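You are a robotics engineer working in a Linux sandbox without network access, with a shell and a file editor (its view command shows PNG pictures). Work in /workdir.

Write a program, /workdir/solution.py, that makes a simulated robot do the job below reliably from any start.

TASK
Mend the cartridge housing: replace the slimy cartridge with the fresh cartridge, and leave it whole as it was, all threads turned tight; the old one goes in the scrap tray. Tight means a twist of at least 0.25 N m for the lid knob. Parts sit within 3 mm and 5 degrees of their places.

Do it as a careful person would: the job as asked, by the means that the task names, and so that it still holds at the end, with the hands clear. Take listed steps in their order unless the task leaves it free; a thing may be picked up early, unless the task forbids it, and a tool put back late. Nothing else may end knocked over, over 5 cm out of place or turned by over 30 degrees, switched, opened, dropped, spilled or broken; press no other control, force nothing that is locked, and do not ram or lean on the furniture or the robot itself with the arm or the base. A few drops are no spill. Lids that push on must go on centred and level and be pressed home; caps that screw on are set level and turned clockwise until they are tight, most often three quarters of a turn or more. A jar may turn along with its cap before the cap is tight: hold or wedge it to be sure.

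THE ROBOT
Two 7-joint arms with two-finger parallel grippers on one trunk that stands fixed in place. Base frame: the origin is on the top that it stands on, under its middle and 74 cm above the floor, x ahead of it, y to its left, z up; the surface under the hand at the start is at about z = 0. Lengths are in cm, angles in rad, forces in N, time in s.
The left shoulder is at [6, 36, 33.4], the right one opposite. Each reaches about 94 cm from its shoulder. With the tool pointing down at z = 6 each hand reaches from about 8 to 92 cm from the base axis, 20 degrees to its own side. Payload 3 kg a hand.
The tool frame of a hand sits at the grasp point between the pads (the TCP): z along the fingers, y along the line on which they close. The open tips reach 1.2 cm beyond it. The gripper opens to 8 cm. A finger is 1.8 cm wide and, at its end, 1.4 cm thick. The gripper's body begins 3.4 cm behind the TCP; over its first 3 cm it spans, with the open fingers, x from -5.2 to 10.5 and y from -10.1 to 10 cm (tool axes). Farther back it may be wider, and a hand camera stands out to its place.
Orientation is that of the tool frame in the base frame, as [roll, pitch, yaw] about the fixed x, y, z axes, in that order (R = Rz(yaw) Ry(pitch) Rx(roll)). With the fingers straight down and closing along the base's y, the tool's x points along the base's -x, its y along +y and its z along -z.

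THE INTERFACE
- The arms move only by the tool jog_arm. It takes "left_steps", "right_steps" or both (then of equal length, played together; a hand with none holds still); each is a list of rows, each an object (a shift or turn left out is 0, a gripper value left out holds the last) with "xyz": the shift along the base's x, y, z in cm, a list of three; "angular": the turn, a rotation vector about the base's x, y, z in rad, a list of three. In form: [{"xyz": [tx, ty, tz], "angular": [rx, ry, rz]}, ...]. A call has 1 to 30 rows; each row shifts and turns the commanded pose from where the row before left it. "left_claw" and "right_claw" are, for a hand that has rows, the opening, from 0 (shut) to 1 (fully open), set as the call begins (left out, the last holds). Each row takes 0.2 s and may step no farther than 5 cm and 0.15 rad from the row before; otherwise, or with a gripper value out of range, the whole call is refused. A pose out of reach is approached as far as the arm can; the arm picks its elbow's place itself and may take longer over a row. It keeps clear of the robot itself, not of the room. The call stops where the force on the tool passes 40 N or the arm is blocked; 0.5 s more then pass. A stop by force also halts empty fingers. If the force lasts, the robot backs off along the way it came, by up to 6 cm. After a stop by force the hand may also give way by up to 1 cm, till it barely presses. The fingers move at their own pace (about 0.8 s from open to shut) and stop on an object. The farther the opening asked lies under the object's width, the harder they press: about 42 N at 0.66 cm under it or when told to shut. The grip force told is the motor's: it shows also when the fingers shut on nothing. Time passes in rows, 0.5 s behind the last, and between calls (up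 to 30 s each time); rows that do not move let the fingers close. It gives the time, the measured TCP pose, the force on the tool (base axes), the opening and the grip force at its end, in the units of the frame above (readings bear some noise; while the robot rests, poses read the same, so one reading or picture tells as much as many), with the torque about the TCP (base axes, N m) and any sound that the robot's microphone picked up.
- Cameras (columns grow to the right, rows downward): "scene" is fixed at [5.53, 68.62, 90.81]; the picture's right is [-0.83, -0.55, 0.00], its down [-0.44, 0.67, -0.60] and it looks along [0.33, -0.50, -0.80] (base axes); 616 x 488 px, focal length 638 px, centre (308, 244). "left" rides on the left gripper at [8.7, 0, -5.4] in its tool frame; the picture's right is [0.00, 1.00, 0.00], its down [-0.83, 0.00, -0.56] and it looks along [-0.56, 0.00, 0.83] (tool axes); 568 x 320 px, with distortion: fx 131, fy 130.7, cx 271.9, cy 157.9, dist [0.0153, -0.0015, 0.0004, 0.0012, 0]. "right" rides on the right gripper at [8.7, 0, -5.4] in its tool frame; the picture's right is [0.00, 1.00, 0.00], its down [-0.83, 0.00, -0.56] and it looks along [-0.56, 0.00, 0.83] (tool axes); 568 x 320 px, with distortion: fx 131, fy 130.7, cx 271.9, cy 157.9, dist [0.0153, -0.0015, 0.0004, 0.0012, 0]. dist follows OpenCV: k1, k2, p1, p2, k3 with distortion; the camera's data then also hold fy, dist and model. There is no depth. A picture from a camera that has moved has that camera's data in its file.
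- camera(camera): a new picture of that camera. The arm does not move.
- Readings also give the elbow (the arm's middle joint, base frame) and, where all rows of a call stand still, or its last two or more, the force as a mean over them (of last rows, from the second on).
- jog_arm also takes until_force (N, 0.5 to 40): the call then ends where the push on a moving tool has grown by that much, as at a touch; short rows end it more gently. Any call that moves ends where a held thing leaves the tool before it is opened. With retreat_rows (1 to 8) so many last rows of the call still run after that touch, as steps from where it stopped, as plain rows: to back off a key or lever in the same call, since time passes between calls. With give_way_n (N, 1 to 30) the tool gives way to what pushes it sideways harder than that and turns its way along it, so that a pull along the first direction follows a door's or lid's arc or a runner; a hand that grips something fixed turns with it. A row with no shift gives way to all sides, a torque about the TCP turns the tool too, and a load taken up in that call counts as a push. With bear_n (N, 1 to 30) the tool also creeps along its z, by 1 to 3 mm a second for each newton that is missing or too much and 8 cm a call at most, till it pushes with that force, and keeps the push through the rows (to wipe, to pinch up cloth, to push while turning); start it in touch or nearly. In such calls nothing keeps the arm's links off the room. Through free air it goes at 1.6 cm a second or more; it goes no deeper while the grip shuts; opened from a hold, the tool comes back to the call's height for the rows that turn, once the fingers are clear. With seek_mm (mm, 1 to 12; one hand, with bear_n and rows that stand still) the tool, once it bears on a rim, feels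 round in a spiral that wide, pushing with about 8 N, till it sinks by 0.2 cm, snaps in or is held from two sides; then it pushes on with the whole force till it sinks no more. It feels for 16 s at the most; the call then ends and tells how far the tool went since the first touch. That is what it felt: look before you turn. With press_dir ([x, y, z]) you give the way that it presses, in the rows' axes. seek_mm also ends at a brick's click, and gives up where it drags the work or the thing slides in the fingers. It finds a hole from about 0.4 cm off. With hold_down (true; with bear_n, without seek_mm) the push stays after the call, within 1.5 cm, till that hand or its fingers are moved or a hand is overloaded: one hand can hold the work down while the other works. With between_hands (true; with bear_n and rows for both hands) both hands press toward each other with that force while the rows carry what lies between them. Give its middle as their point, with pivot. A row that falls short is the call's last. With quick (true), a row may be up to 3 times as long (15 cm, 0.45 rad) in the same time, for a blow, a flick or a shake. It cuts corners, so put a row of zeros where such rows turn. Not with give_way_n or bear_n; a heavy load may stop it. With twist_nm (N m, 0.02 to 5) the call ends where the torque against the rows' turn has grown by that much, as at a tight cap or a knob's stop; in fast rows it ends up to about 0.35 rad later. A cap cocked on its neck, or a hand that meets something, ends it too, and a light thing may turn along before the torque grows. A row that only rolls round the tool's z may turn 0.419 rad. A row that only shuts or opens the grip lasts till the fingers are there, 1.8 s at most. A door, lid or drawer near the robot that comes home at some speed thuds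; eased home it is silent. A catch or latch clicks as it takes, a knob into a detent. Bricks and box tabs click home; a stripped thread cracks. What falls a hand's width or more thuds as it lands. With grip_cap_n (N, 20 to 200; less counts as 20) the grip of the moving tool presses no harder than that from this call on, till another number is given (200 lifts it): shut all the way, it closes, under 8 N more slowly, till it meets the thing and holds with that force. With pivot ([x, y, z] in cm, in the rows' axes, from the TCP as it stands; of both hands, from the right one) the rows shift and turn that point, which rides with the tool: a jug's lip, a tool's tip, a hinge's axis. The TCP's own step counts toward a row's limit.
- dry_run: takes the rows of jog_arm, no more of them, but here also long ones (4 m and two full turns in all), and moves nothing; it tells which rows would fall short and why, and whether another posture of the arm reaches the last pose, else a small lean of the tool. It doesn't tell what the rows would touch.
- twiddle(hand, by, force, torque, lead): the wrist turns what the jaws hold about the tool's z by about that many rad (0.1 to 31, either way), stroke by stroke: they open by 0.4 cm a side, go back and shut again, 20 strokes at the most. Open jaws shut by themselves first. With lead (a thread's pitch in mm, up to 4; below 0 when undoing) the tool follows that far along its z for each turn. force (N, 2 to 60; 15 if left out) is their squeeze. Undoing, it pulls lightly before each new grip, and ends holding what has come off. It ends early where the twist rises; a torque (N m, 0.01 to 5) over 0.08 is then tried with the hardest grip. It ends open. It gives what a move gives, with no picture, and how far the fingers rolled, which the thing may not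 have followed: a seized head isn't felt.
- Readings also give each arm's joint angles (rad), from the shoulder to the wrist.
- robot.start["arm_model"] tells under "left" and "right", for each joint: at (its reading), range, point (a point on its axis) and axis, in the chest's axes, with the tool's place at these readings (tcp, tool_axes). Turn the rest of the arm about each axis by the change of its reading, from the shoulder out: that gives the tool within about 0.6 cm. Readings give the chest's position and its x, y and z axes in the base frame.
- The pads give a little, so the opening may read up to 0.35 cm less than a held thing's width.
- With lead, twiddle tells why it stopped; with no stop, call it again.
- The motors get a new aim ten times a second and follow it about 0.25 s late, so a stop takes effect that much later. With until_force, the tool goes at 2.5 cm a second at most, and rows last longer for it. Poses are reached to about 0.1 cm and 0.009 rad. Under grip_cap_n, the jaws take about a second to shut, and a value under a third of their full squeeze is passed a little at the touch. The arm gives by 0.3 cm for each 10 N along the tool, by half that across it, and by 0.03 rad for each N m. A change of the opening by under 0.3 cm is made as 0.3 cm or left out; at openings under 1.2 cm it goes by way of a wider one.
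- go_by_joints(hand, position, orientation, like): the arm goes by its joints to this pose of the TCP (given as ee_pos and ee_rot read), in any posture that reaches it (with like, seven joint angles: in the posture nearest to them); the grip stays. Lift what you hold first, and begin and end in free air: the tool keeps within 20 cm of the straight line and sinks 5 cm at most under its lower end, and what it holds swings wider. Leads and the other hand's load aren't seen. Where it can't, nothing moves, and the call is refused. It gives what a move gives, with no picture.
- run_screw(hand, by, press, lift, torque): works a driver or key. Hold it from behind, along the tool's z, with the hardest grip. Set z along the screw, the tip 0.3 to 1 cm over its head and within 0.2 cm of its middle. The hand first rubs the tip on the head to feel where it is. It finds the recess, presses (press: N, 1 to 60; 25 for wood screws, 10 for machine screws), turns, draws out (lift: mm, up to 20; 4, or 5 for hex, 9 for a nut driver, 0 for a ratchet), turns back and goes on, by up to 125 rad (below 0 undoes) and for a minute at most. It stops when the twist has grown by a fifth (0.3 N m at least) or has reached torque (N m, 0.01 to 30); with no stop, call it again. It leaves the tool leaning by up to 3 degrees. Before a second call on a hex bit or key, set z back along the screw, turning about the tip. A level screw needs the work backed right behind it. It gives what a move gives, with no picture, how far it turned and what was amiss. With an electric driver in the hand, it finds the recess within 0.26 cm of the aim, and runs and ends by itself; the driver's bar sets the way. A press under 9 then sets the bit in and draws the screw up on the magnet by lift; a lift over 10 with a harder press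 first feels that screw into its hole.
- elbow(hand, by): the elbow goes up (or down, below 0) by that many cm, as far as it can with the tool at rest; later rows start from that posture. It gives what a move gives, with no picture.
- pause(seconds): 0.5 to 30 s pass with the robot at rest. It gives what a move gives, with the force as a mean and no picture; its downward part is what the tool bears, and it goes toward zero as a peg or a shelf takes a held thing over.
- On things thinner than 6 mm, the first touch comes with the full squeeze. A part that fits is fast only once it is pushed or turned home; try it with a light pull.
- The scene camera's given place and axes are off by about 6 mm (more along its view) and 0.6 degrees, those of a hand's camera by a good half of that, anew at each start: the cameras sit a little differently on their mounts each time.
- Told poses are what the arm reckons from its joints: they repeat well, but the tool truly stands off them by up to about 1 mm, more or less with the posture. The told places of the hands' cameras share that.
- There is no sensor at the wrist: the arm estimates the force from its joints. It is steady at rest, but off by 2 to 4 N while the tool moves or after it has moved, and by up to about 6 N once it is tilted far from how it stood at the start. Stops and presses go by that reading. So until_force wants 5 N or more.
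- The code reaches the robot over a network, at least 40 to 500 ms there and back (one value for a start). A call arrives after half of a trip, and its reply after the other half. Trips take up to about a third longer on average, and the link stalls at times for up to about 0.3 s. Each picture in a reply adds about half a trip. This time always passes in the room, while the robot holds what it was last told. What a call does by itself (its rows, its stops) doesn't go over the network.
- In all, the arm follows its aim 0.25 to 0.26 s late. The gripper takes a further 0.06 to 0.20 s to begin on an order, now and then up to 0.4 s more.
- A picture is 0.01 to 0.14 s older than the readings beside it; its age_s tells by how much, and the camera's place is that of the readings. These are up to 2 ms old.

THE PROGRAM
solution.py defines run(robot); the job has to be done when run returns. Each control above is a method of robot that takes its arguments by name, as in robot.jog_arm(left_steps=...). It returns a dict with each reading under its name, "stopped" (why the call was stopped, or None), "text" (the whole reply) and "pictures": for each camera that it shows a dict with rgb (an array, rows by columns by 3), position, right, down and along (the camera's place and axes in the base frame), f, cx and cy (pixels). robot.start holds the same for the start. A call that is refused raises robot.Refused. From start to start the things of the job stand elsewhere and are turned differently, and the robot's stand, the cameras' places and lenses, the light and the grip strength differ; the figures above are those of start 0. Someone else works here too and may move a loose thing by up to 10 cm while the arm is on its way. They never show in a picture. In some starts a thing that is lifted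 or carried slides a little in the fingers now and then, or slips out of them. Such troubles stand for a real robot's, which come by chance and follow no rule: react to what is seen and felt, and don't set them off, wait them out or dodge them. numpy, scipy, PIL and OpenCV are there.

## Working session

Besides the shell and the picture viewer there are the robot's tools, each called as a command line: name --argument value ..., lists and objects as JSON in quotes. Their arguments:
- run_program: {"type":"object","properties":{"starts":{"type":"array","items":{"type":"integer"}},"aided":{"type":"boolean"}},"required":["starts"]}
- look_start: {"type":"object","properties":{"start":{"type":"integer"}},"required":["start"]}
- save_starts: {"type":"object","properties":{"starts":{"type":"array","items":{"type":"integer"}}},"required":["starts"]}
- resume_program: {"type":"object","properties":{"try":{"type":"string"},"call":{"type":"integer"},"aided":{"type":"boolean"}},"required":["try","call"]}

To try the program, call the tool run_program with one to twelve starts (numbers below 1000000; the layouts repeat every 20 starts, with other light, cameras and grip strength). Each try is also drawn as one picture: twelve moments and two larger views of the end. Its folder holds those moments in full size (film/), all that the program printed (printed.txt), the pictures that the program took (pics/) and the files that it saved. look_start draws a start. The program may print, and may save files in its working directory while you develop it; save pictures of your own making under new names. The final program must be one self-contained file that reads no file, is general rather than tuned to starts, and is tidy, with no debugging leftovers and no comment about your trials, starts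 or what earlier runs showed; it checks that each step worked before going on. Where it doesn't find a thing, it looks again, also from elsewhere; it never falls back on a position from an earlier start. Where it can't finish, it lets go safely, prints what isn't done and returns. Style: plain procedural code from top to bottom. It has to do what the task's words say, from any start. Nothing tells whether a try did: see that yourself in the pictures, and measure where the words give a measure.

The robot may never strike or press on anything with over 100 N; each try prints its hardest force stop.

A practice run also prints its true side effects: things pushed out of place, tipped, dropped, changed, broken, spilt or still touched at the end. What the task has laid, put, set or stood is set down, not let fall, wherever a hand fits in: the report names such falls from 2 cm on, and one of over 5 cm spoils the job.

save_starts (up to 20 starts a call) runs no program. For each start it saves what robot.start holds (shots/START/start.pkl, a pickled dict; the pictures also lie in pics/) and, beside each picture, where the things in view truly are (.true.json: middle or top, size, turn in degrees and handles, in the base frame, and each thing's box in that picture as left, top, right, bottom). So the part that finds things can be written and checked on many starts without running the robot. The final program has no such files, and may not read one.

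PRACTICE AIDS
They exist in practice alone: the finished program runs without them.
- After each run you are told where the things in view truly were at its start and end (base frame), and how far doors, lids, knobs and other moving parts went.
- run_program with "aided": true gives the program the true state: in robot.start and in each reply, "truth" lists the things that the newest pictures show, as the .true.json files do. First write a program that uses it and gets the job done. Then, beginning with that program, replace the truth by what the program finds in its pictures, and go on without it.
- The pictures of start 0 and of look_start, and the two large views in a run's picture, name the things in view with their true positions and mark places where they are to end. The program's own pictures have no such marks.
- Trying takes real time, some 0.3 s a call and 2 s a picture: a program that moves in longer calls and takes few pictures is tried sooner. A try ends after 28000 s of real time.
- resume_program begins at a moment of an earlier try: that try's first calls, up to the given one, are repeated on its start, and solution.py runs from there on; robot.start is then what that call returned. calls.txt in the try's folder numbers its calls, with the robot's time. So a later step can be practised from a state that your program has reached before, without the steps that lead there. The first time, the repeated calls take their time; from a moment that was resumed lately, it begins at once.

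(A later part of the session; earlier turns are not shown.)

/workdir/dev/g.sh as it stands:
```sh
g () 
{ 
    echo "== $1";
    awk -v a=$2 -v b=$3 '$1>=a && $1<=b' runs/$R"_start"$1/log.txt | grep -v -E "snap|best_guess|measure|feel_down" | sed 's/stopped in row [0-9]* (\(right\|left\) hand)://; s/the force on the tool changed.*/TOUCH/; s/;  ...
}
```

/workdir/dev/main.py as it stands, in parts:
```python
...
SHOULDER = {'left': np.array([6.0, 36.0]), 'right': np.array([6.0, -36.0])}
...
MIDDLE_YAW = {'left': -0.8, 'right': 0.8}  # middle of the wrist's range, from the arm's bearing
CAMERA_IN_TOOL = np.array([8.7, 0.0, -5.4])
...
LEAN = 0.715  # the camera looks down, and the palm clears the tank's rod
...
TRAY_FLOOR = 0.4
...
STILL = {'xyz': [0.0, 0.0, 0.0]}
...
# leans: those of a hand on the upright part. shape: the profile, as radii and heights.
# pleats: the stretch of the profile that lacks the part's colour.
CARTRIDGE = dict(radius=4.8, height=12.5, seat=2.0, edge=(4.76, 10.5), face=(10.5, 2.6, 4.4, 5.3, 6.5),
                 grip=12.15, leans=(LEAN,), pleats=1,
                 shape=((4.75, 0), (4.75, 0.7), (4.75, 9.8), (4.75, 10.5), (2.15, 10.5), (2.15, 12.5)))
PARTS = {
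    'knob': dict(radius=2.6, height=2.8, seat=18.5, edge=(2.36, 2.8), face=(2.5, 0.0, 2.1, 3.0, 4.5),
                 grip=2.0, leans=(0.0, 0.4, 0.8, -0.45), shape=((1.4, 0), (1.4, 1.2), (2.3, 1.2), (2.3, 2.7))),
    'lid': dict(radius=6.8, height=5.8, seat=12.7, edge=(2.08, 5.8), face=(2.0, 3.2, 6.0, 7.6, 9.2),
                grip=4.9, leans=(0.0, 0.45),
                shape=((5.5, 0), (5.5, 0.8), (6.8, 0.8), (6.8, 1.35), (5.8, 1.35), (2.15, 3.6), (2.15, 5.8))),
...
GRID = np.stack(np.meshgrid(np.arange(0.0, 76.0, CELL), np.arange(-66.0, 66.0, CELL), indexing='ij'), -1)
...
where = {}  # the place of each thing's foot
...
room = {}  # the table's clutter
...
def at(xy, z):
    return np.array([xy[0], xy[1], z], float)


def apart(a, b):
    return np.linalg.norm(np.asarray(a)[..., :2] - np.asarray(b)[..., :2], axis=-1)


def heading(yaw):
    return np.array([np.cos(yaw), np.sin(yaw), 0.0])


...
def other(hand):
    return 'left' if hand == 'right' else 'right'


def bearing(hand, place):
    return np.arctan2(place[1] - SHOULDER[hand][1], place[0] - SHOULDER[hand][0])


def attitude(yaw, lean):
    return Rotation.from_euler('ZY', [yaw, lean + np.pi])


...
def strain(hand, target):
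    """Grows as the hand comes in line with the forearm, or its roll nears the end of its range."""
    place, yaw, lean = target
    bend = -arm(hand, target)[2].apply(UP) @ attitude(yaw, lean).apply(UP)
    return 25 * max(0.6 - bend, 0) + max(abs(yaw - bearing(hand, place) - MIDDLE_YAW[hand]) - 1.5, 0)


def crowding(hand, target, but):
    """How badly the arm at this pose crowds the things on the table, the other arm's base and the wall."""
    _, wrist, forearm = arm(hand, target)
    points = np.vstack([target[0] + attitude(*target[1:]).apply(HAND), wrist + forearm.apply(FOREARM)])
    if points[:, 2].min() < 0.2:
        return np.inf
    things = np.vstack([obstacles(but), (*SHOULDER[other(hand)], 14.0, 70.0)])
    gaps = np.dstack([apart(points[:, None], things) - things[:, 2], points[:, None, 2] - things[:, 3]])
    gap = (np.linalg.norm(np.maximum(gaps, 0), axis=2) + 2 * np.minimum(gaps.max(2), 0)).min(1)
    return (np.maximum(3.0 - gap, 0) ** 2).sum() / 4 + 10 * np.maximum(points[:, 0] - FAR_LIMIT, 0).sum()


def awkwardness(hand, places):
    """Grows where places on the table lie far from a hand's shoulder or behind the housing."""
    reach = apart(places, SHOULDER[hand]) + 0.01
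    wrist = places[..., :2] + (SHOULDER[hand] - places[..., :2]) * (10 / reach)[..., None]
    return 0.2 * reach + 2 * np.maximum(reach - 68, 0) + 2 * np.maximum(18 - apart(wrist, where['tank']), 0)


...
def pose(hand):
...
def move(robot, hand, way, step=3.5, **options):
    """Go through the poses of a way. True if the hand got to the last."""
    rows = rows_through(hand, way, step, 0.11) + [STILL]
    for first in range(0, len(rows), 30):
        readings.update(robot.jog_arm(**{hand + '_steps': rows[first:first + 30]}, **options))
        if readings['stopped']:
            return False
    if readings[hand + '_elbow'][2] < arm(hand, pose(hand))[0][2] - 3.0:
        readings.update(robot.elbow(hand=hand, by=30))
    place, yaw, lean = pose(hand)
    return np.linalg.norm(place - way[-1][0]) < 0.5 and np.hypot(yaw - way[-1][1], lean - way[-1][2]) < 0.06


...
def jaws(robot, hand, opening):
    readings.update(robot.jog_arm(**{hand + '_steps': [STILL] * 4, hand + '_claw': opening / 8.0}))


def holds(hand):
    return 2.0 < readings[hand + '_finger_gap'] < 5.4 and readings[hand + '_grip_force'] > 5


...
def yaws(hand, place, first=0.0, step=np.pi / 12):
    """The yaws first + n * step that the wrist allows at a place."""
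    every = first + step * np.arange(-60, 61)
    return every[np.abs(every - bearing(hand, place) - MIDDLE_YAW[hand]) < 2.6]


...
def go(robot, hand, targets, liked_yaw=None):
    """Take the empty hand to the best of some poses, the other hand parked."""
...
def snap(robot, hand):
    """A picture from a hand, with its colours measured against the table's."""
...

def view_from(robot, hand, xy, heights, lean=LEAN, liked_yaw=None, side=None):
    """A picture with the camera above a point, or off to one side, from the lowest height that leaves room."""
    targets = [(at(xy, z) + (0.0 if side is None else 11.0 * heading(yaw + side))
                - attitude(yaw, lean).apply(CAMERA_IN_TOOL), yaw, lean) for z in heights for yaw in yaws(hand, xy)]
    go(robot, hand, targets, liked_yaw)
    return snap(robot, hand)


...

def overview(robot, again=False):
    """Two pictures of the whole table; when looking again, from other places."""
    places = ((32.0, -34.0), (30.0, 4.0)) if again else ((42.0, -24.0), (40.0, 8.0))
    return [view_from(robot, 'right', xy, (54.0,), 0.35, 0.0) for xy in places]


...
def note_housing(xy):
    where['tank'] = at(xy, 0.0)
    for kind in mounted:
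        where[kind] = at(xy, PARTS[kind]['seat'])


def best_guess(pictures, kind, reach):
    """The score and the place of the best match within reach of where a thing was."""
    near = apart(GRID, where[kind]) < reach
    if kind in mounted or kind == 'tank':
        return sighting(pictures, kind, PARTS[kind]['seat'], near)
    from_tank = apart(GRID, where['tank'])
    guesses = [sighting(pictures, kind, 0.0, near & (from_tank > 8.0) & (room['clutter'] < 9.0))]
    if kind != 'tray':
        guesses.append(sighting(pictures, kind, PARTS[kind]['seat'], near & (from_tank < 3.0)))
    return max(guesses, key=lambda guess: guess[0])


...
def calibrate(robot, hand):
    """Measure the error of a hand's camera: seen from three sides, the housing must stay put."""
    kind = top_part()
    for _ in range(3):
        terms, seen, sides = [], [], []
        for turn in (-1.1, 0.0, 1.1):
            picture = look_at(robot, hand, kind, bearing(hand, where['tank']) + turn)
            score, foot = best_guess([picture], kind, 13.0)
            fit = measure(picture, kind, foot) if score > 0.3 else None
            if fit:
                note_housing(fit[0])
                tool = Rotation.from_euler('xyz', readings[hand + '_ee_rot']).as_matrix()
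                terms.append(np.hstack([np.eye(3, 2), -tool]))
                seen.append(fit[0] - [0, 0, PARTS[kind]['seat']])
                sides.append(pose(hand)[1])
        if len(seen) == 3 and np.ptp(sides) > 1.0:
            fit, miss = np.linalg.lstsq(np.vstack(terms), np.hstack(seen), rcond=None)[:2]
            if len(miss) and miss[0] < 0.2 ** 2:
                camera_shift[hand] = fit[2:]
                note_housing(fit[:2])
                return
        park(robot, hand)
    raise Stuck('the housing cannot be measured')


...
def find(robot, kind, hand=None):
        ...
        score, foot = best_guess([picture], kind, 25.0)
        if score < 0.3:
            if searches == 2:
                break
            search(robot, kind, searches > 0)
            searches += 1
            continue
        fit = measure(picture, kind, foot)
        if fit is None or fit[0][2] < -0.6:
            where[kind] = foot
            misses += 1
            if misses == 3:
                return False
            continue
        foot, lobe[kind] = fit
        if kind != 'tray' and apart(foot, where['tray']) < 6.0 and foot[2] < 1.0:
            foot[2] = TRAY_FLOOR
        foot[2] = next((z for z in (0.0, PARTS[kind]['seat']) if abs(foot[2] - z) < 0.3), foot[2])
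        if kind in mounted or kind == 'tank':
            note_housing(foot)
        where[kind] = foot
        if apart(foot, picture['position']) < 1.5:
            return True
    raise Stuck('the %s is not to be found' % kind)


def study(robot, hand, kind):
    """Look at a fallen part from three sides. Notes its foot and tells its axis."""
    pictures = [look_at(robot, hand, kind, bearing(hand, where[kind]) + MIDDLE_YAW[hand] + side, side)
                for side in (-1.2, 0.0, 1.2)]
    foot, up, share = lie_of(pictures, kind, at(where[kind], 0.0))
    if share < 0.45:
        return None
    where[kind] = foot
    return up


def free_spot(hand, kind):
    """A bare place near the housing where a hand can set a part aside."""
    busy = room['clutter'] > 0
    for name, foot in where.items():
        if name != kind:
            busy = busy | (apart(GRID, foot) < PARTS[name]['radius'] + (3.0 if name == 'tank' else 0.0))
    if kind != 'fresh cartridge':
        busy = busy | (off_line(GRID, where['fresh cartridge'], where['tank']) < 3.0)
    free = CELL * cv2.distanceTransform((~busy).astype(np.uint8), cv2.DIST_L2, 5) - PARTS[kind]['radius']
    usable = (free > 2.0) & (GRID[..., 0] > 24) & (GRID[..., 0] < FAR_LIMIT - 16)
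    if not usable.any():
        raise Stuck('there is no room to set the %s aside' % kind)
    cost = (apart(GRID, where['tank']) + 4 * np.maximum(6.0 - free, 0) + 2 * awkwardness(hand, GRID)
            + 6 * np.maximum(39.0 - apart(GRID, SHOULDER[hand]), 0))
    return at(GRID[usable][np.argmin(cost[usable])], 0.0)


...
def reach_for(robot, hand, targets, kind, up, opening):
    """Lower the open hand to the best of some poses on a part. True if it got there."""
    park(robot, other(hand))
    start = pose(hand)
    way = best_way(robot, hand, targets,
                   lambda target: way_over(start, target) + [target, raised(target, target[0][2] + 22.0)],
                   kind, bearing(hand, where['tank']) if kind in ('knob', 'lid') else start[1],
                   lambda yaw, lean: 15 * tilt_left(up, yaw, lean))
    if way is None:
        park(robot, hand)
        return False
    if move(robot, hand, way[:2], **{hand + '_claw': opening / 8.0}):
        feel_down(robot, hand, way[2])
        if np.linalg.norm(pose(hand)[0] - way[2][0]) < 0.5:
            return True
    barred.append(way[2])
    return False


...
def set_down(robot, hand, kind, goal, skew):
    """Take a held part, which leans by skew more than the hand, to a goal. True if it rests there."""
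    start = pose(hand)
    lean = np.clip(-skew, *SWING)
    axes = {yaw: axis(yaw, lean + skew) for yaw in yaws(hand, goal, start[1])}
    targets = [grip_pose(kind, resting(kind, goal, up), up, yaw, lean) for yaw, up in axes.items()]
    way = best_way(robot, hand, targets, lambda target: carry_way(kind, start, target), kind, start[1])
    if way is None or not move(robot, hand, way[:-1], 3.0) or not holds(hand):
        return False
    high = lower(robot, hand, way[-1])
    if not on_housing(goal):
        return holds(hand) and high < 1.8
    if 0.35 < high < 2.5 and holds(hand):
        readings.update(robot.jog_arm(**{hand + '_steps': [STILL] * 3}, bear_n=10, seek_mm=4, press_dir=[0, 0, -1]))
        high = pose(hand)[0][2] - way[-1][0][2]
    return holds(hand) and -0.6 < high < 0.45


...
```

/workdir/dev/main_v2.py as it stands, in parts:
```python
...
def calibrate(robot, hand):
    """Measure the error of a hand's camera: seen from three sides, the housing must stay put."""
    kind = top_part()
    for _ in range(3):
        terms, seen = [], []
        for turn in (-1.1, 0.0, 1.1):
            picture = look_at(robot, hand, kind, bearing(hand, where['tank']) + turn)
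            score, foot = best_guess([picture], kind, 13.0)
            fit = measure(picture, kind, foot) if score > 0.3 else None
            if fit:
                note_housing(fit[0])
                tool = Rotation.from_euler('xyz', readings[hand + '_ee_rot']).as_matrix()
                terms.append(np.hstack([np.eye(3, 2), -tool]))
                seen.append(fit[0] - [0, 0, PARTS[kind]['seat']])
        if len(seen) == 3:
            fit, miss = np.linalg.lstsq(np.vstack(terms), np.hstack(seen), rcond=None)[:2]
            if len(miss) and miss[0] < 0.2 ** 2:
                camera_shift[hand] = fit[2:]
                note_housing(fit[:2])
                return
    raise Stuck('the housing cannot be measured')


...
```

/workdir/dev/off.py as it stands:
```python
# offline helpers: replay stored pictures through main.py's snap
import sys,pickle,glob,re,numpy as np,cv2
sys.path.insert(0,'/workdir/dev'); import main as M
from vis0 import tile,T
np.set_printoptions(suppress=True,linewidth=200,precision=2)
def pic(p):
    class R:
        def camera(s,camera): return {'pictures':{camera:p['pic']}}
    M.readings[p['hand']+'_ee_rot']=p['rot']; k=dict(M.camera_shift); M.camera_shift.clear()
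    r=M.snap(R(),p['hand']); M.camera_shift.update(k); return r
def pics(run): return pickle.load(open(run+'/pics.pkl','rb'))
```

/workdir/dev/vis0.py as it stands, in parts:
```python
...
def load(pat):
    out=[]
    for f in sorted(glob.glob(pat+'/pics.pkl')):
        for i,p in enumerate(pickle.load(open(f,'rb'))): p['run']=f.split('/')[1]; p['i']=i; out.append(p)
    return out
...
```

resume_program --try "030_start2" --call 132 --aided true

```text
start 2: the program ran to its end; ended at 613 s after 42 calls; force stops 0; side effects: cf new broken; picture: runs/031_start2/film.png
truly, at the start (base frame, cm): fresh cartridge middle [29.5, -30.2, 6.3], turned -85.0 degrees; housing lid middle [35.0, 0.0, 15.6], turned -90.0 degrees; lid knob middle [35.0, 0.0, 19.9], turned -90.0 degrees; scrap top [34.3, 28.6, 0.4], turned -71.0 degrees; leaflet middle [67.6, 23.0, 13.3], turned -84.0 degrees; housing tank middle [35.0, 0.0, 9.9], turned -90.0 degrees
truly, at the end (base frame, cm): fresh cartridge middle [29.6, -30.3, 6.3], turned -86.0 degrees; housing lid middle [47.2, -31.7, 2.9], turned -90.0 degrees; lid knob middle [43.8, -16.7, 1.4], turned 173.0 degrees; scrap top [34.3, 28.6, 0.4], turned -71.0 degrees; housing tank middle [35.0, 0.0, 9.9], turned -90.0 degrees
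20 (4.25, 19.7) (4.25, 20.1, None)
20 (4.25, 19.9) (4.25, 19.6, None)
25 (4.22, 22.6) (4.22, 22.1, None)
20 (4.25, 19.8) (4.25, 20.1, None)
30 (4.2, 26.4) (4.2, 26.3, None)
20 (4.22, 19.9) (4.22, 19.9, None)
35 (4.18, 33.4) (4.18, 32.8, None)
20 (4.2, 20.0) (4.2, 19.8, None)
40 (3.98, 38.5) (3.98, 37.7, None)
20 (4.05, 16.6) (4.05, 16.5, None)
50 (3.87, 42.1) (3.85, 42.5, None)
20 (3.92, 17.3) (3.92, 16.7, None)
200 (3.85, 42.0) (3.85, 41.9, None)
20 (3.89, 20.4) (3.89, 20.0, None)
```

```bash
cd /workdir; . dev/g.sh; R=030; g 0 395 440 | cut -c1-220;  g 0 585 1300 | grep -E "pick ->|study ->|set_down|surround ->|best_way  right  knob|shift ->" | cut -c1-230
```

```text
== 0
 396.1        ELBOW {'hand': 'right', 'by': 30} [21.11, -10.38, 47.0] ([54.95, -1.7, 4.91],1.05,0.46)
 398.5     surround -> True at ([54.83, -1.89, 4.89],1.05,0.46) j56 [0.209, 1.173] gap 7.19 F [-1.3, 0.7, 1.2]  
 400.3    pick -> True at ([54.84, -1.82, 5.1],1.05,0.45) j56 [0.209, 1.173] gap 4.36 F [-0.4, -0.3, 5.2]  
 400.3    > set_down  right lid [34.98, 10.07, 12.7] -0.45
 400.3     best_way  right  lid 1.05 -> (([54.84, -1.82, 26.4],1.05,0.45),([35.01, 10.12, 26.4],1.05,0.45),([35.01, 10.12, 17.6],1.05,0.45)) 
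 410.9       move  right (([35.01, 10.12, 16.6],1.05,0.45)) 0.25 -> False at ([35.13, 10.16, 18.12],1.05,0.45) j56 [0.307, 1.379] gap 4.34 F [-0.2, 0.0, 2.3]  TOUCH
 412.2       move  right (([35.01, 10.12, 16.6],1.05,0.45)) 0.25 -> False at ([35.12, 10.17, 18.12],1.05,0.45) j56 [0.309, 1.379] gap 4.34 F [-0.5, -0.3, 2.3]  TOUCH
 412.2     lower  right ([35.01, 10.12, 17.6],1.05,0.45) -> 0.52 at ([35.12, 10.17, 18.12],1.05,0.45) j56 [0.309, 1.379] gap 4.34 F [-0.5, -0.3, 2.3]  TOUCH
 422.3    set_down -> False at ([35.14, 10.19, 18.1],1.05,0.45) j56 [0.332, 1.375] gap 4.34 F [0.2, -1.1, 2.8]  it sank and bears again, or is held from two sides
 422.3    free_spot right lid -> [54.75, -2.0, 0.0] 
 422.3    > set_down  right lid [54.75, -2.0, 0.0] -0.45
 422.3     best_way  right  lid 1.05 -> (([35.14, 10.19, 26.4],1.05,0.45),([54.78, -1.95, 26.4],1.05,0.45),([54.78, -1.95, 4.9],1.05,0.45)) 
 434.8        ELBOW {'hand': 'right', 'by': 30} [20.21, -10.51, 48.0] ([54.82, -1.97, 6.99],1.05,0.45)
 438.6       move  right (([54.78, -1.95, 3.9],1.05,0.45)) 0.25 -> False at ([54.86, -1.95, 5.36],1.05,0.45) j56 [0.271, 1.183] gap 4.34 F [-0.7, 1.1, 0.7]  TOUCH
 439.8       move  right (([54.78, -1.95, 3.9],1.05,0.45)) 0.25 -> False at ([54.84, -1.88, 5.38],1.05,0.45) j56 [0.272, 1.187] gap 4.34 F [-2.1, 2.0, 2.5]  TOUCH
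 439.8     lower  right ([54.78, -1.95, 4.9],1.05,0.45) -> 0.48 at ([54.84, -1.88, 5.38],1.05,0.45) j56 [0.272, 1.187] gap 4.34 F [-2.1, 2.0, 2.5]  TOUCH
 439.8    set_down -> True at ([54.84, -1.88, 5.38],1.05,0.45) j56 [0.272, 1.187] gap 4.34 F [-2.1, 2.0, 2.5]  TOUCH
 594.5     surround -> True at ([40.39, -7.86, 2.01],-0.03,0.80) j56 [0.611, 1.292] gap 7.2 F [-1.9, 0.0, 0.5]  
 596.3    pick -> True at ([40.39, -7.86, 2.01],-0.03,0.80) j56 [0.611, 1.292] gap 4.36 F [-2.2, 0.0, 0.8]  
 596.3    > set_down  right knob [35.0, 9.96, 19.0] -0.80
 596.3     best_way  right  knob -0.03 -> (([40.39, -7.86, 23.5],-0.03,0.80),([35.11, 9.99, 23.5],0.23,0.80),([35.11, 9.99, 21.0],0.23,0.80)) 
 602.3   shift -> False 
 674.3   study -> [0.72, -0.05, 0.69] foot [59.09, -4.82, 1.03] tilt 47 centre err [-0.09, 0.01, 0.09] true tilt 45
 674.3      best_way  right  knob 1.01  -> (([48.16, -3.81, 21.5],2.09,0.71),([60.65, -4.93, 21.5],-0.07,0.15),([60.65, -4.93, 2.4],-0.07,0.15),([60.65, -4.93, 24.4],-0.07,0.15)) 
 700.2     surround -> True at ([60.57, -4.84, 2.36],-0.08,0.15) j56 [0.487, 0.808] gap 7.2 F [-0.8, 1.4, 1.3]  thud
 702.0    pick -> True at ([60.57, -4.91, 2.44],-0.08,0.15) j56 [0.487, 0.81] gap 4.58 F [-0.8, 1.8, 0.8]  thud
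 702.0    > set_down  right knob [34.0, -8.75, 0.0] 0.66
 702.0     best_way  right  knob -0.08 -> (([60.57, -4.91, 20.5],-0.08,0.15),([34.04, -8.77, 20.5],2.80,-0.60),([34.04, -8.77, 2.08],2.80,-0.60)) 
 712.7   shift -> False 
 777.1   study -> [-0.02, -0.0, -1.0] foot [52.73, -28.47, 2.78] tilt 179 centre err [-0.0, 0.12, -0.02] true tilt 180
 777.1      best_way  right  knob 1.01  -> (([42.44, -21.53, 17.0],1.57,0.72),([53.04, -28.71, 17.0],2.56,-0.60),([53.04, -28.71, 1.8],2.56,-0.60),([53.04, -28.71, 23.8],2.56,-0.60)) 
 801.0     surround -> True at ([52.77, -28.58, 1.78],2.56,-0.60) j56 [-0.016, 0.941] gap 7.19 F [-0.3, 1.4, 0.1]  thud
 802.8    pick -> True at ([52.77, -28.59, 1.78],2.56,-0.60) j56 [-0.016, 0.941] gap 4.54 F [-0.4, 1.5, -0.1]  thud
 802.8    > set_down  right knob [34.0, -8.75, 0.0] -2.56
 802.8     best_way  right  knob 2.56 -> (([52.77, -28.59, 20.5],2.56,-0.60),([33.55, -8.6, 20.5],-0.32,0.92),([33.55, -8.6, 2.34],-0.32,0.92)) 
 814.5   shift -> False 
 870.9   study -> [0.0, -0.0, -1.0] foot [29.64, -5.15, 2.74] tilt 180 centre err [0.05, 0.05, -0.06] true tilt 180
 870.9      best_way  right  knob 1.01  -> (([17.42, -4.28, 21.5],2.10,0.71),([29.59, -5.24, 21.5],1.01,-0.15),([29.59, -5.24, 1.8],1.01,-0.15),([29.59, -5.24, 23.8],1.01,-0.15)) 
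 895.3     surround -> True at ([29.65, -5.13, 1.8],1.00,-0.15) j56 [1.641, 0.229] gap 7.2 F [2.0, 1.6, -0.6]  thud
 897.1    pick -> True at ([29.65, -5.13, 1.84],1.01,-0.15) j56 [1.639, 0.229] gap 4.4 F [1.7, 1.9, -0.8]  thud
 897.1    > set_down  right knob [34.0, -8.75, 0.0] -2.99
 897.1     best_way  right  knob 1.01 -> (([29.65, -5.13, 20.5],1.01,-0.15),([33.66, -8.54, 20.5],-0.56,0.92),([33.66, -8.54, 2.35],-0.56,0.92)) 
 910.6   shift -> False 
 966.4   study -> [0.01, 0.0, -1.0] foot [31.86, -6.47, 2.77] tilt 179 centre err [-0.02, 0.03, -0.03] true tilt 180
 966.4      best_way  right  knob 1.01  -> (([19.68, -5.56, 21.5],2.10,0.71),([32.39, -6.85, 21.5],-0.65,0.90),([32.39, -6.85, 1.8],-0.65,0.90),([32.39, -6.85, 23.8],-0.65,0.90)) 
 996.2     surround -> True at ([31.99, -6.53, 1.83],-0.65,0.90) j56 [0.641, 0.703] gap 7.2 F [-0.3, 0.0, 0.6]  thud
 998.0    pick -> True at ([31.99, -6.53, 1.84],-0.65,0.90) j56 [0.646, 0.7] gap 4.36 F [0.6, -0.2, 0.5]  thud
 998.0    > set_down  right knob [34.0, -8.75, 0.0] 2.23
 998.0     best_way  right  knob -0.65 -> (([31.99, -6.53, 20.5],-0.65,0.90),([33.52, -8.55, 20.5],2.75,-0.60),([33.52, -8.55, 2.34],2.75,-0.60)) 
1019.4    set_down -> True at ([33.6, -8.55, 2.87],2.75,-0.60) j56 [0.616, 0.712] gap 4.36 F [-0.6, 1.3, 2.1]  TOUCH
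1022.8   shift -> True 
1083.6   study -> [-0.89, 0.46, 0.04] foot [35.05, -7.95, 2.26] tilt 88 centre err [0.01, 0.09, 0.12] true tilt 90
1083.6      best_way  right  knob 1.01  -> (([21.2, -6.26, 21.5],2.09,0.71),([33.43, -7.18, 21.5],-0.74,0.30),([33.43, -7.18, 2.35],-0.74,0.30),([33.43, -7.18, 24.35],-0.74,0.30)) 
1111.2     surround -> True at ([33.34, -6.97, 2.35],-0.74,0.30) j56 [0.082, 0.173] gap 7.16 F [0.6, 1.1, 0.2]  thud
1113.0    pick -> True at ([33.38, -6.95, 2.35],-0.74,0.30) j56 [0.084, 0.183] gap 5.14 F [0.4, 1.3, 0.5]  thud
1113.0    > set_down  right knob [34.0, -8.75, 0.0] -1.83
1113.0     best_way  right  knob -0.74 -> (([33.38, -6.95, 20.5],-0.74,0.30),([33.69, -8.59, 20.5],-0.48,0.92),([33.69, -8.59, 2.33],-0.48,0.92)) 
1128.4    set_down -> True at ([33.72, -8.58, 2.56],-0.48,0.93) j56 [0.38, 0.871] gap 5.12 F [0.3, 0.0, 2.4]  TOUCH
1131.7   shift -> True 
1187.4   study -> [-0.77, 0.22, 0.6] foot [35.28, -8.53, 1.13] tilt 53 centre err [0.1, 0.08, 0.07] true tilt 56
1187.4      best_way  right  knob 1.01  -> (([21.56, -7.12, 21.5],2.10,0.71),([34.01, -8.25, 21.5],-0.54,0.45),([34.01, -8.25, 2.33],-0.54,0.45),([34.01, -8.25, 24.33],-0.54,0.45)) 
1214.8     surround -> True at ([33.82, -8.07, 2.35],-0.54,0.45) j56 [0.552, 0.447] gap 7.2 F [0.4, 0.5, 0.7]  thud
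1216.8    pick -> True at ([33.82, -8.08, 2.35],-0.54,0.45) j56 [0.552, 0.445] gap 5.02 F [0.3, 0.8, 0.7]  thud
1216.8    > set_down  right knob [34.0, -8.75, 0.0] -1.37
1216.8     best_way  right  knob -0.54 -> (([33.82, -8.08, 20.5],-0.54,0.45),([33.89, -8.68, 20.5],-0.54,0.92),([33.89, -8.68, 2.41],-0.54,0.92)) 
1231.9    set_down -> True at ([33.95, -8.71, 2.46],-0.54,0.92) j56 [0.71, 0.955] gap 5.02 F [-0.1, 0.6, 2.5]  TOUCH
1235.1   shift -> True 
1256.9      best_way  right  knob 1.01  -> (([38.46, -8.8, 21.5],-0.01,0.71),([35.81, -9.1, 21.5],-0.80,0.80),([35.81, -9.1, 2.0],-0.80,0.80),([35.81, -9.1, 24.0],-0.80,0.80)) 
1271.0     surround -> True at ([35.53, -8.81, 2.01],-0.79,0.80) j56 [0.923, 0.744] gap 7.2 F [1.3, 1.0, 0.3]  thud
1272.8    pick -> True at ([35.53, -8.81, 2.01],-0.80,0.80) j56 [0.932, 0.74] gap 4.36 F [1.1, 1.3, 0.2]  thud
1272.8    > set_down  right knob [34.98, 10.0, 19.0] -0.80
1272.8     best_way  right  knob -0.80 -> (([35.53, -8.81, 23.5],-0.80,0.80),([35.09, 10.03, 23.5],0.25,0.80),([35.09, 10.03, 21.0],0.25,0.80)) 
1282.7    set_down -> True at ([35.11, 9.9, 21.02],0.25,0.80) j56 [0.192, 1.588] gap 4.36 F [-2.4, -0.9, 3.6]  TOUCH
1286.0   shift -> True 
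1290.0    best_way  right  knob 1.01  -> (([37.98, 10.68, 26.24],0.26,0.71),([35.04, 10.0, 24.79],1.30,0.00),([35.04, 10.0, 20.99],1.30,0.00),([35.04, 10.0, 42.99],1.30,0.00)) 
1297.9   surround -> True at ([35.02, 9.96, 20.94],1.29,-0.00) j56 [-0.159, 0.777] gap 7.16 F [1.6, 1.7, 0.9]  thud
```

```bash
cd /workdir; cat > /tmp/ed.py <<'E'
s=open('/workdir/dev/main.py').read()
def rep(a,b,n=1):
    global s
    assert s.count(a)>=1,a
    assert n!=1 or s.count(a)==1,(a,s.count(a))
    s=s.replace(a,b)
def between(a,b,new):
    global s
    i=s.index(a); j=s.index(b,i); s=s[:i]+new+s[j:]
def save(): open('/workdir/dev/main.py','w').write(s)
E
python3 - <<'E'
exec(open('/tmp/ed.py').read())
rep("(*SHOULDER[other(hand)], 14.0, 70.0)","(*SHOULDER[other(hand)], 12.0, 50.0)")
rep("# pleats: the stretch of the profile that lacks the part's colour.","# pleats: the stretch of the profile that lacks the part's colour. squeeze: the grip that it bears, in N.")
rep("grip=12.15, leans=(LEAN,), pleats=1,","grip=12.15, squeeze=20, leans=(LEAN,), pleats=1,")
rep("grip=2.0, leans=(0.0, 0.4, 0.8, -0.45), shape=","grip=2.0, squeeze=200, leans=(0.0, 0.4, 0.8, -0.45),\n                 shape=")
rep("grip=4.9, leans=(0.0, 0.45),","grip=4.9, squeeze=200, leans=(0.0, 0.45),")
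rep("if move(robot, hand, way[:2], **{hand + '_claw': opening / 8.0}):","if move(robot, hand, way[:2], grip_cap_n=PARTS[kind]['squeeze'], **{hand + '_claw': opening / 8.0}):")
rep("[STILL] * 4, hand + '_claw'","[STILL] * 6, hand + '_claw'")
rep("way[-1][0]) < 0.5 and np.hypot","way[-1][0]) < 0.8 and np.hypot")
rep("15 * tilt_left","30 * tilt_left")
between("def view_from(","def overview(",'''def view_from(robot, hand, xy, heights, lean=LEAN, liked_yaw=None, side=None, used=()):
    """A picture from above a point, or from off to one side, at a yaw not used yet and as low as there is room."""
    targets = [(at(xy, z) + (0.0 if side is None else 11.0 * heading(yaw + side))
                - attitude(yaw, lean).apply(CAMERA_IN_TOOL), yaw, lean)
               for z in heights for yaw in yaws(hand, xy) if all(abs(yaw - old) > 0.65 for old in used)]
    go(robot, hand, targets, liked_yaw)
    return snap(robot, hand)


def look_at(robot, hand, kind, **wishes):
    low = 36.0 if kind == 'tray' or apart(where[kind], where['tank']) < 8 else PARTS[kind]['height'] + 17.0
    return view_from(robot, hand, where[kind], (low, low + 10.0), **wishes)


''')
rep("""        terms, seen, sides = [], [], []
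        for turn in (-1.1, 0.0, 1.1):
            picture = look_at(robot, hand, kind, bearing(hand, where['tank']) + turn)
""","""        terms, seen, used = [], [], []
        for turn in (0.0, -1.0, 1.0):
            picture = look_at(robot, hand, kind, liked_yaw=bearing(hand, where['tank']) + turn, used=used)
            used.append(pose(hand)[1])
""")
rep("""                sides.append(pose(hand)[1])
        if len(seen) == 3 and np.ptp(sides) > 1.0:""","""        if len(seen) == 3:""")
rep("""    pictures = [look_at(robot, hand, kind, bearing(hand, where[kind]) + MIDDLE_YAW[hand] + side, side)
                for side in (-1.2, 0.0, 1.2)]""","""    middle = bearing(hand, where[kind]) + MIDDLE_YAW[hand]
    pictures = [look_at(robot, hand, kind, liked_yaw=middle + side, side=side) for side in (-1.2, 0.0, 1.2)]""")
rep("fit[0][2] < -0.6:","fit[0][2] < -0.7:")
rep("""        foot[2] = next((z for z in (0.0, PARTS[kind]['seat']) if abs(foot[2] - z) < 0.3), foot[2])
""","""        play = 0.3 if kind == 'knob' else 0.45
        foot[2] = next((z for z in (0.0, PARTS[kind]['seat']) if -0.7 < foot[2] - z < play), foot[2])
""")
rep("""        if kind != 'tray' and apart(foot, where['tray']) < 6.0 and foot[2] < 1.0:
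            foot[2] = TRAY_FLOOR
""","")
rep("""        if kind in mounted or kind == 'tank':
            note_housing(foot)
        where[kind] = foot
""","""        if kind != 'tray' and apart(foot, where['tray']) < 6.0 and foot[2] < 1.0:
            foot[2] = TRAY_FLOOR
        if kind in mounted or kind == 'tank':
            note_housing(foot)
        where[kind] = foot
""")
rep('''"""A bare place near the housing where a hand can set a part aside."""''','''"""A bare place near a part where a hand can set it aside."""''')
rep("""    cost = (apart(GRID, where['tank']) + 4 * np.maximum(6.0 - free, 0) + 2 * awkwardness(hand, GRID)
            + 6 * np.maximum(39.0 - apart(GRID, SHOULDER[hand]), 0))""","""    cost = (apart(GRID, where[kind]) + 4 * np.maximum(6.0 - free, 0) + 2 * awkwardness(hand, GRID)
            + 3 * np.maximum(22.0 - apart(GRID, where['tank']), 0)
            + 6 * np.maximum(38.0 - apart(GRID, SHOULDER[hand]), 0))""")
rep("return holds(hand) and -0.6 < high < 0.45","return holds(hand) and -0.6 < high < (0.45 if kind == 'knob' else 1.3)")
save()
E
cat > /tmp/c1.py <<'E'
# offline: calibration view choices for all housing places
import sys; sys.path.insert(0,'/workdir/dev')
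from off import *
for r in sorted(glob.glob('runs/030_*')):
    st=pickle.load(open(r+'/state.pkl','rb')); M.where.clear(); M.where.update(st['where']); M.room.update(st['room'])
    out=[]
    for hand in('right','left'):
        used=[]; xy=M.where['tank']
        for turn in(0,-1,1):
            T=[(M.at(xy,z)-M.attitude(y,M.LEAN).apply(M.CAMERA_IN_TOOL),y,M.LEAN) for z in(36,46) for y in M.yaws(hand,xy) if all(abs(y-o)>0.65 for o in used)]
            c=[(M.crowding(hand,t,None),M.strain(hand,t),0.5*abs(t[1]-M.bearing(hand,xy)-turn)+0.2*t[0][2]) for t in T]
            k=np.argmin(np.sum(c,1)); used.append(T[k][1]); out.append('%.2f z%.0f (c%.1f s%.1f)'%(T[k][1],T[k][0][2],c[k][0],c[k][1]))
        out.append('|')
    print(r[5:],xy[:2].round(0),*out)
E
python3 /tmp/c1.py
```

```text
030_start0 [35. 10.] 1.05 z26 (c0.0 s0.0) 0.26 z26 (c0.0 s0.0) 1.83 z26 (c0.0 s0.0) | -0.79 z26 (c0.0 s0.0) -1.83 z26 (c0.0 s0.0) 0.00 z26 (c0.0 s0.0) |
030_start1 [35. -0.] 0.79 z26 (c0.0 s0.0) 0.00 z26 (c0.0 s0.1) 1.83 z26 (c0.0 s0.0) | -0.79 z26 (c0.0 s0.0) -1.83 z26 (c0.0 s0.0) 0.00 z26 (c0.0 s0.1) |
030_start11 [25.  0.] 1.05 z26 (c0.0 s0.0) 0.26 z26 (c0.0 s0.1) 2.09 z26 (c0.1 s0.0) | -1.05 z26 (c0.0 s0.0) -2.09 z26 (c0.1 s0.0) -0.26 z26 (c0.0 s0.1) |
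030_start13 [35.  5.] 1.05 z26 (c0.0 s0.0) 0.26 z26 (c0.0 s0.0) 1.83 z26 (c0.0 s0.0) | -0.79 z26 (c0.0 s0.0) -1.83 z26 (c0.0 s0.0) 0.00 z26 (c0.0 s0.1) |
030_start15 [30. -0.] 1.05 z26 (c0.0 s0.0) 0.26 z26 (c0.0 s0.0) 2.09 z26 (c0.0 s0.0) | -1.05 z26 (c0.0 s0.0) -2.09 z26 (c0.0 s0.0) -0.26 z26 (c0.0 s0.0) |
030_start16 [20. -0.] 1.31 z26 (c0.0 s0.0) 0.52 z26 (c0.0 s0.0) 2.36 z26 (c0.0 s0.0) | -1.31 z26 (c0.0 s0.0) -2.36 z26 (c0.0 s0.0) -0.52 z26 (c0.0 s0.0) |
030_start17 [35.  5.] 1.05 z26 (c0.0 s0.0) 0.26 z26 (c0.0 s0.0) 1.83 z26 (c0.0 s0.0) | -0.79 z26 (c0.0 s0.0) -1.83 z26 (c0.0 s0.0) 0.00 z26 (c0.0 s0.1) |
030_start2 [35. -0.] 0.79 z26 (c0.0 s0.0) 0.00 z26 (c0.0 s0.1) 1.83 z26 (c0.0 s0.0) | -0.79 z26 (c0.0 s0.0) -1.83 z26 (c0.0 s0.0) 0.00 z26 (c0.0 s0.1) |
030_start3 [25.  5.] 1.05 z26 (c0.0 s0.0) 0.26 z26 (c0.0 s0.1) 2.62 z26 (c0.0 s0.0) | -1.05 z26 (c0.0 s0.0) -2.09 z26 (c0.0 s0.0) -0.26 z26 (c0.0 s0.0) |
030_start5 [ 25. -10.] 1.05 z26 (c0.0 s0.0) 0.26 z26 (c0.0 s0.0) 1.83 z26 (c0.0 s0.0) | -1.31 z26 (c0.0 s0.0) -2.88 z26 (c0.2 s0.0) -0.52 z26 (c0.0 s0.0) |
030_start7 [35. -5.] 0.79 z26 (c0.0 s0.0) 0.00 z26 (c0.0 s0.1) 1.83 z26 (c0.0 s0.0) | -1.05 z26 (c0.0 s0.0) -1.83 z26 (c0.0 s0.0) -0.26 z26 (c0.0 s0.0) |
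030_start9 [ 25. -10.] 1.05 z26 (c0.0 s0.0) 0.26 z26 (c0.0 s0.0) 1.83 z26 (c0.0 s0.0) | -1.31 z26 (c0.0 s0.0) -2.88 z26 (c0.1 s0.0) -0.52 z26 (c0.0 s0.0) |
```

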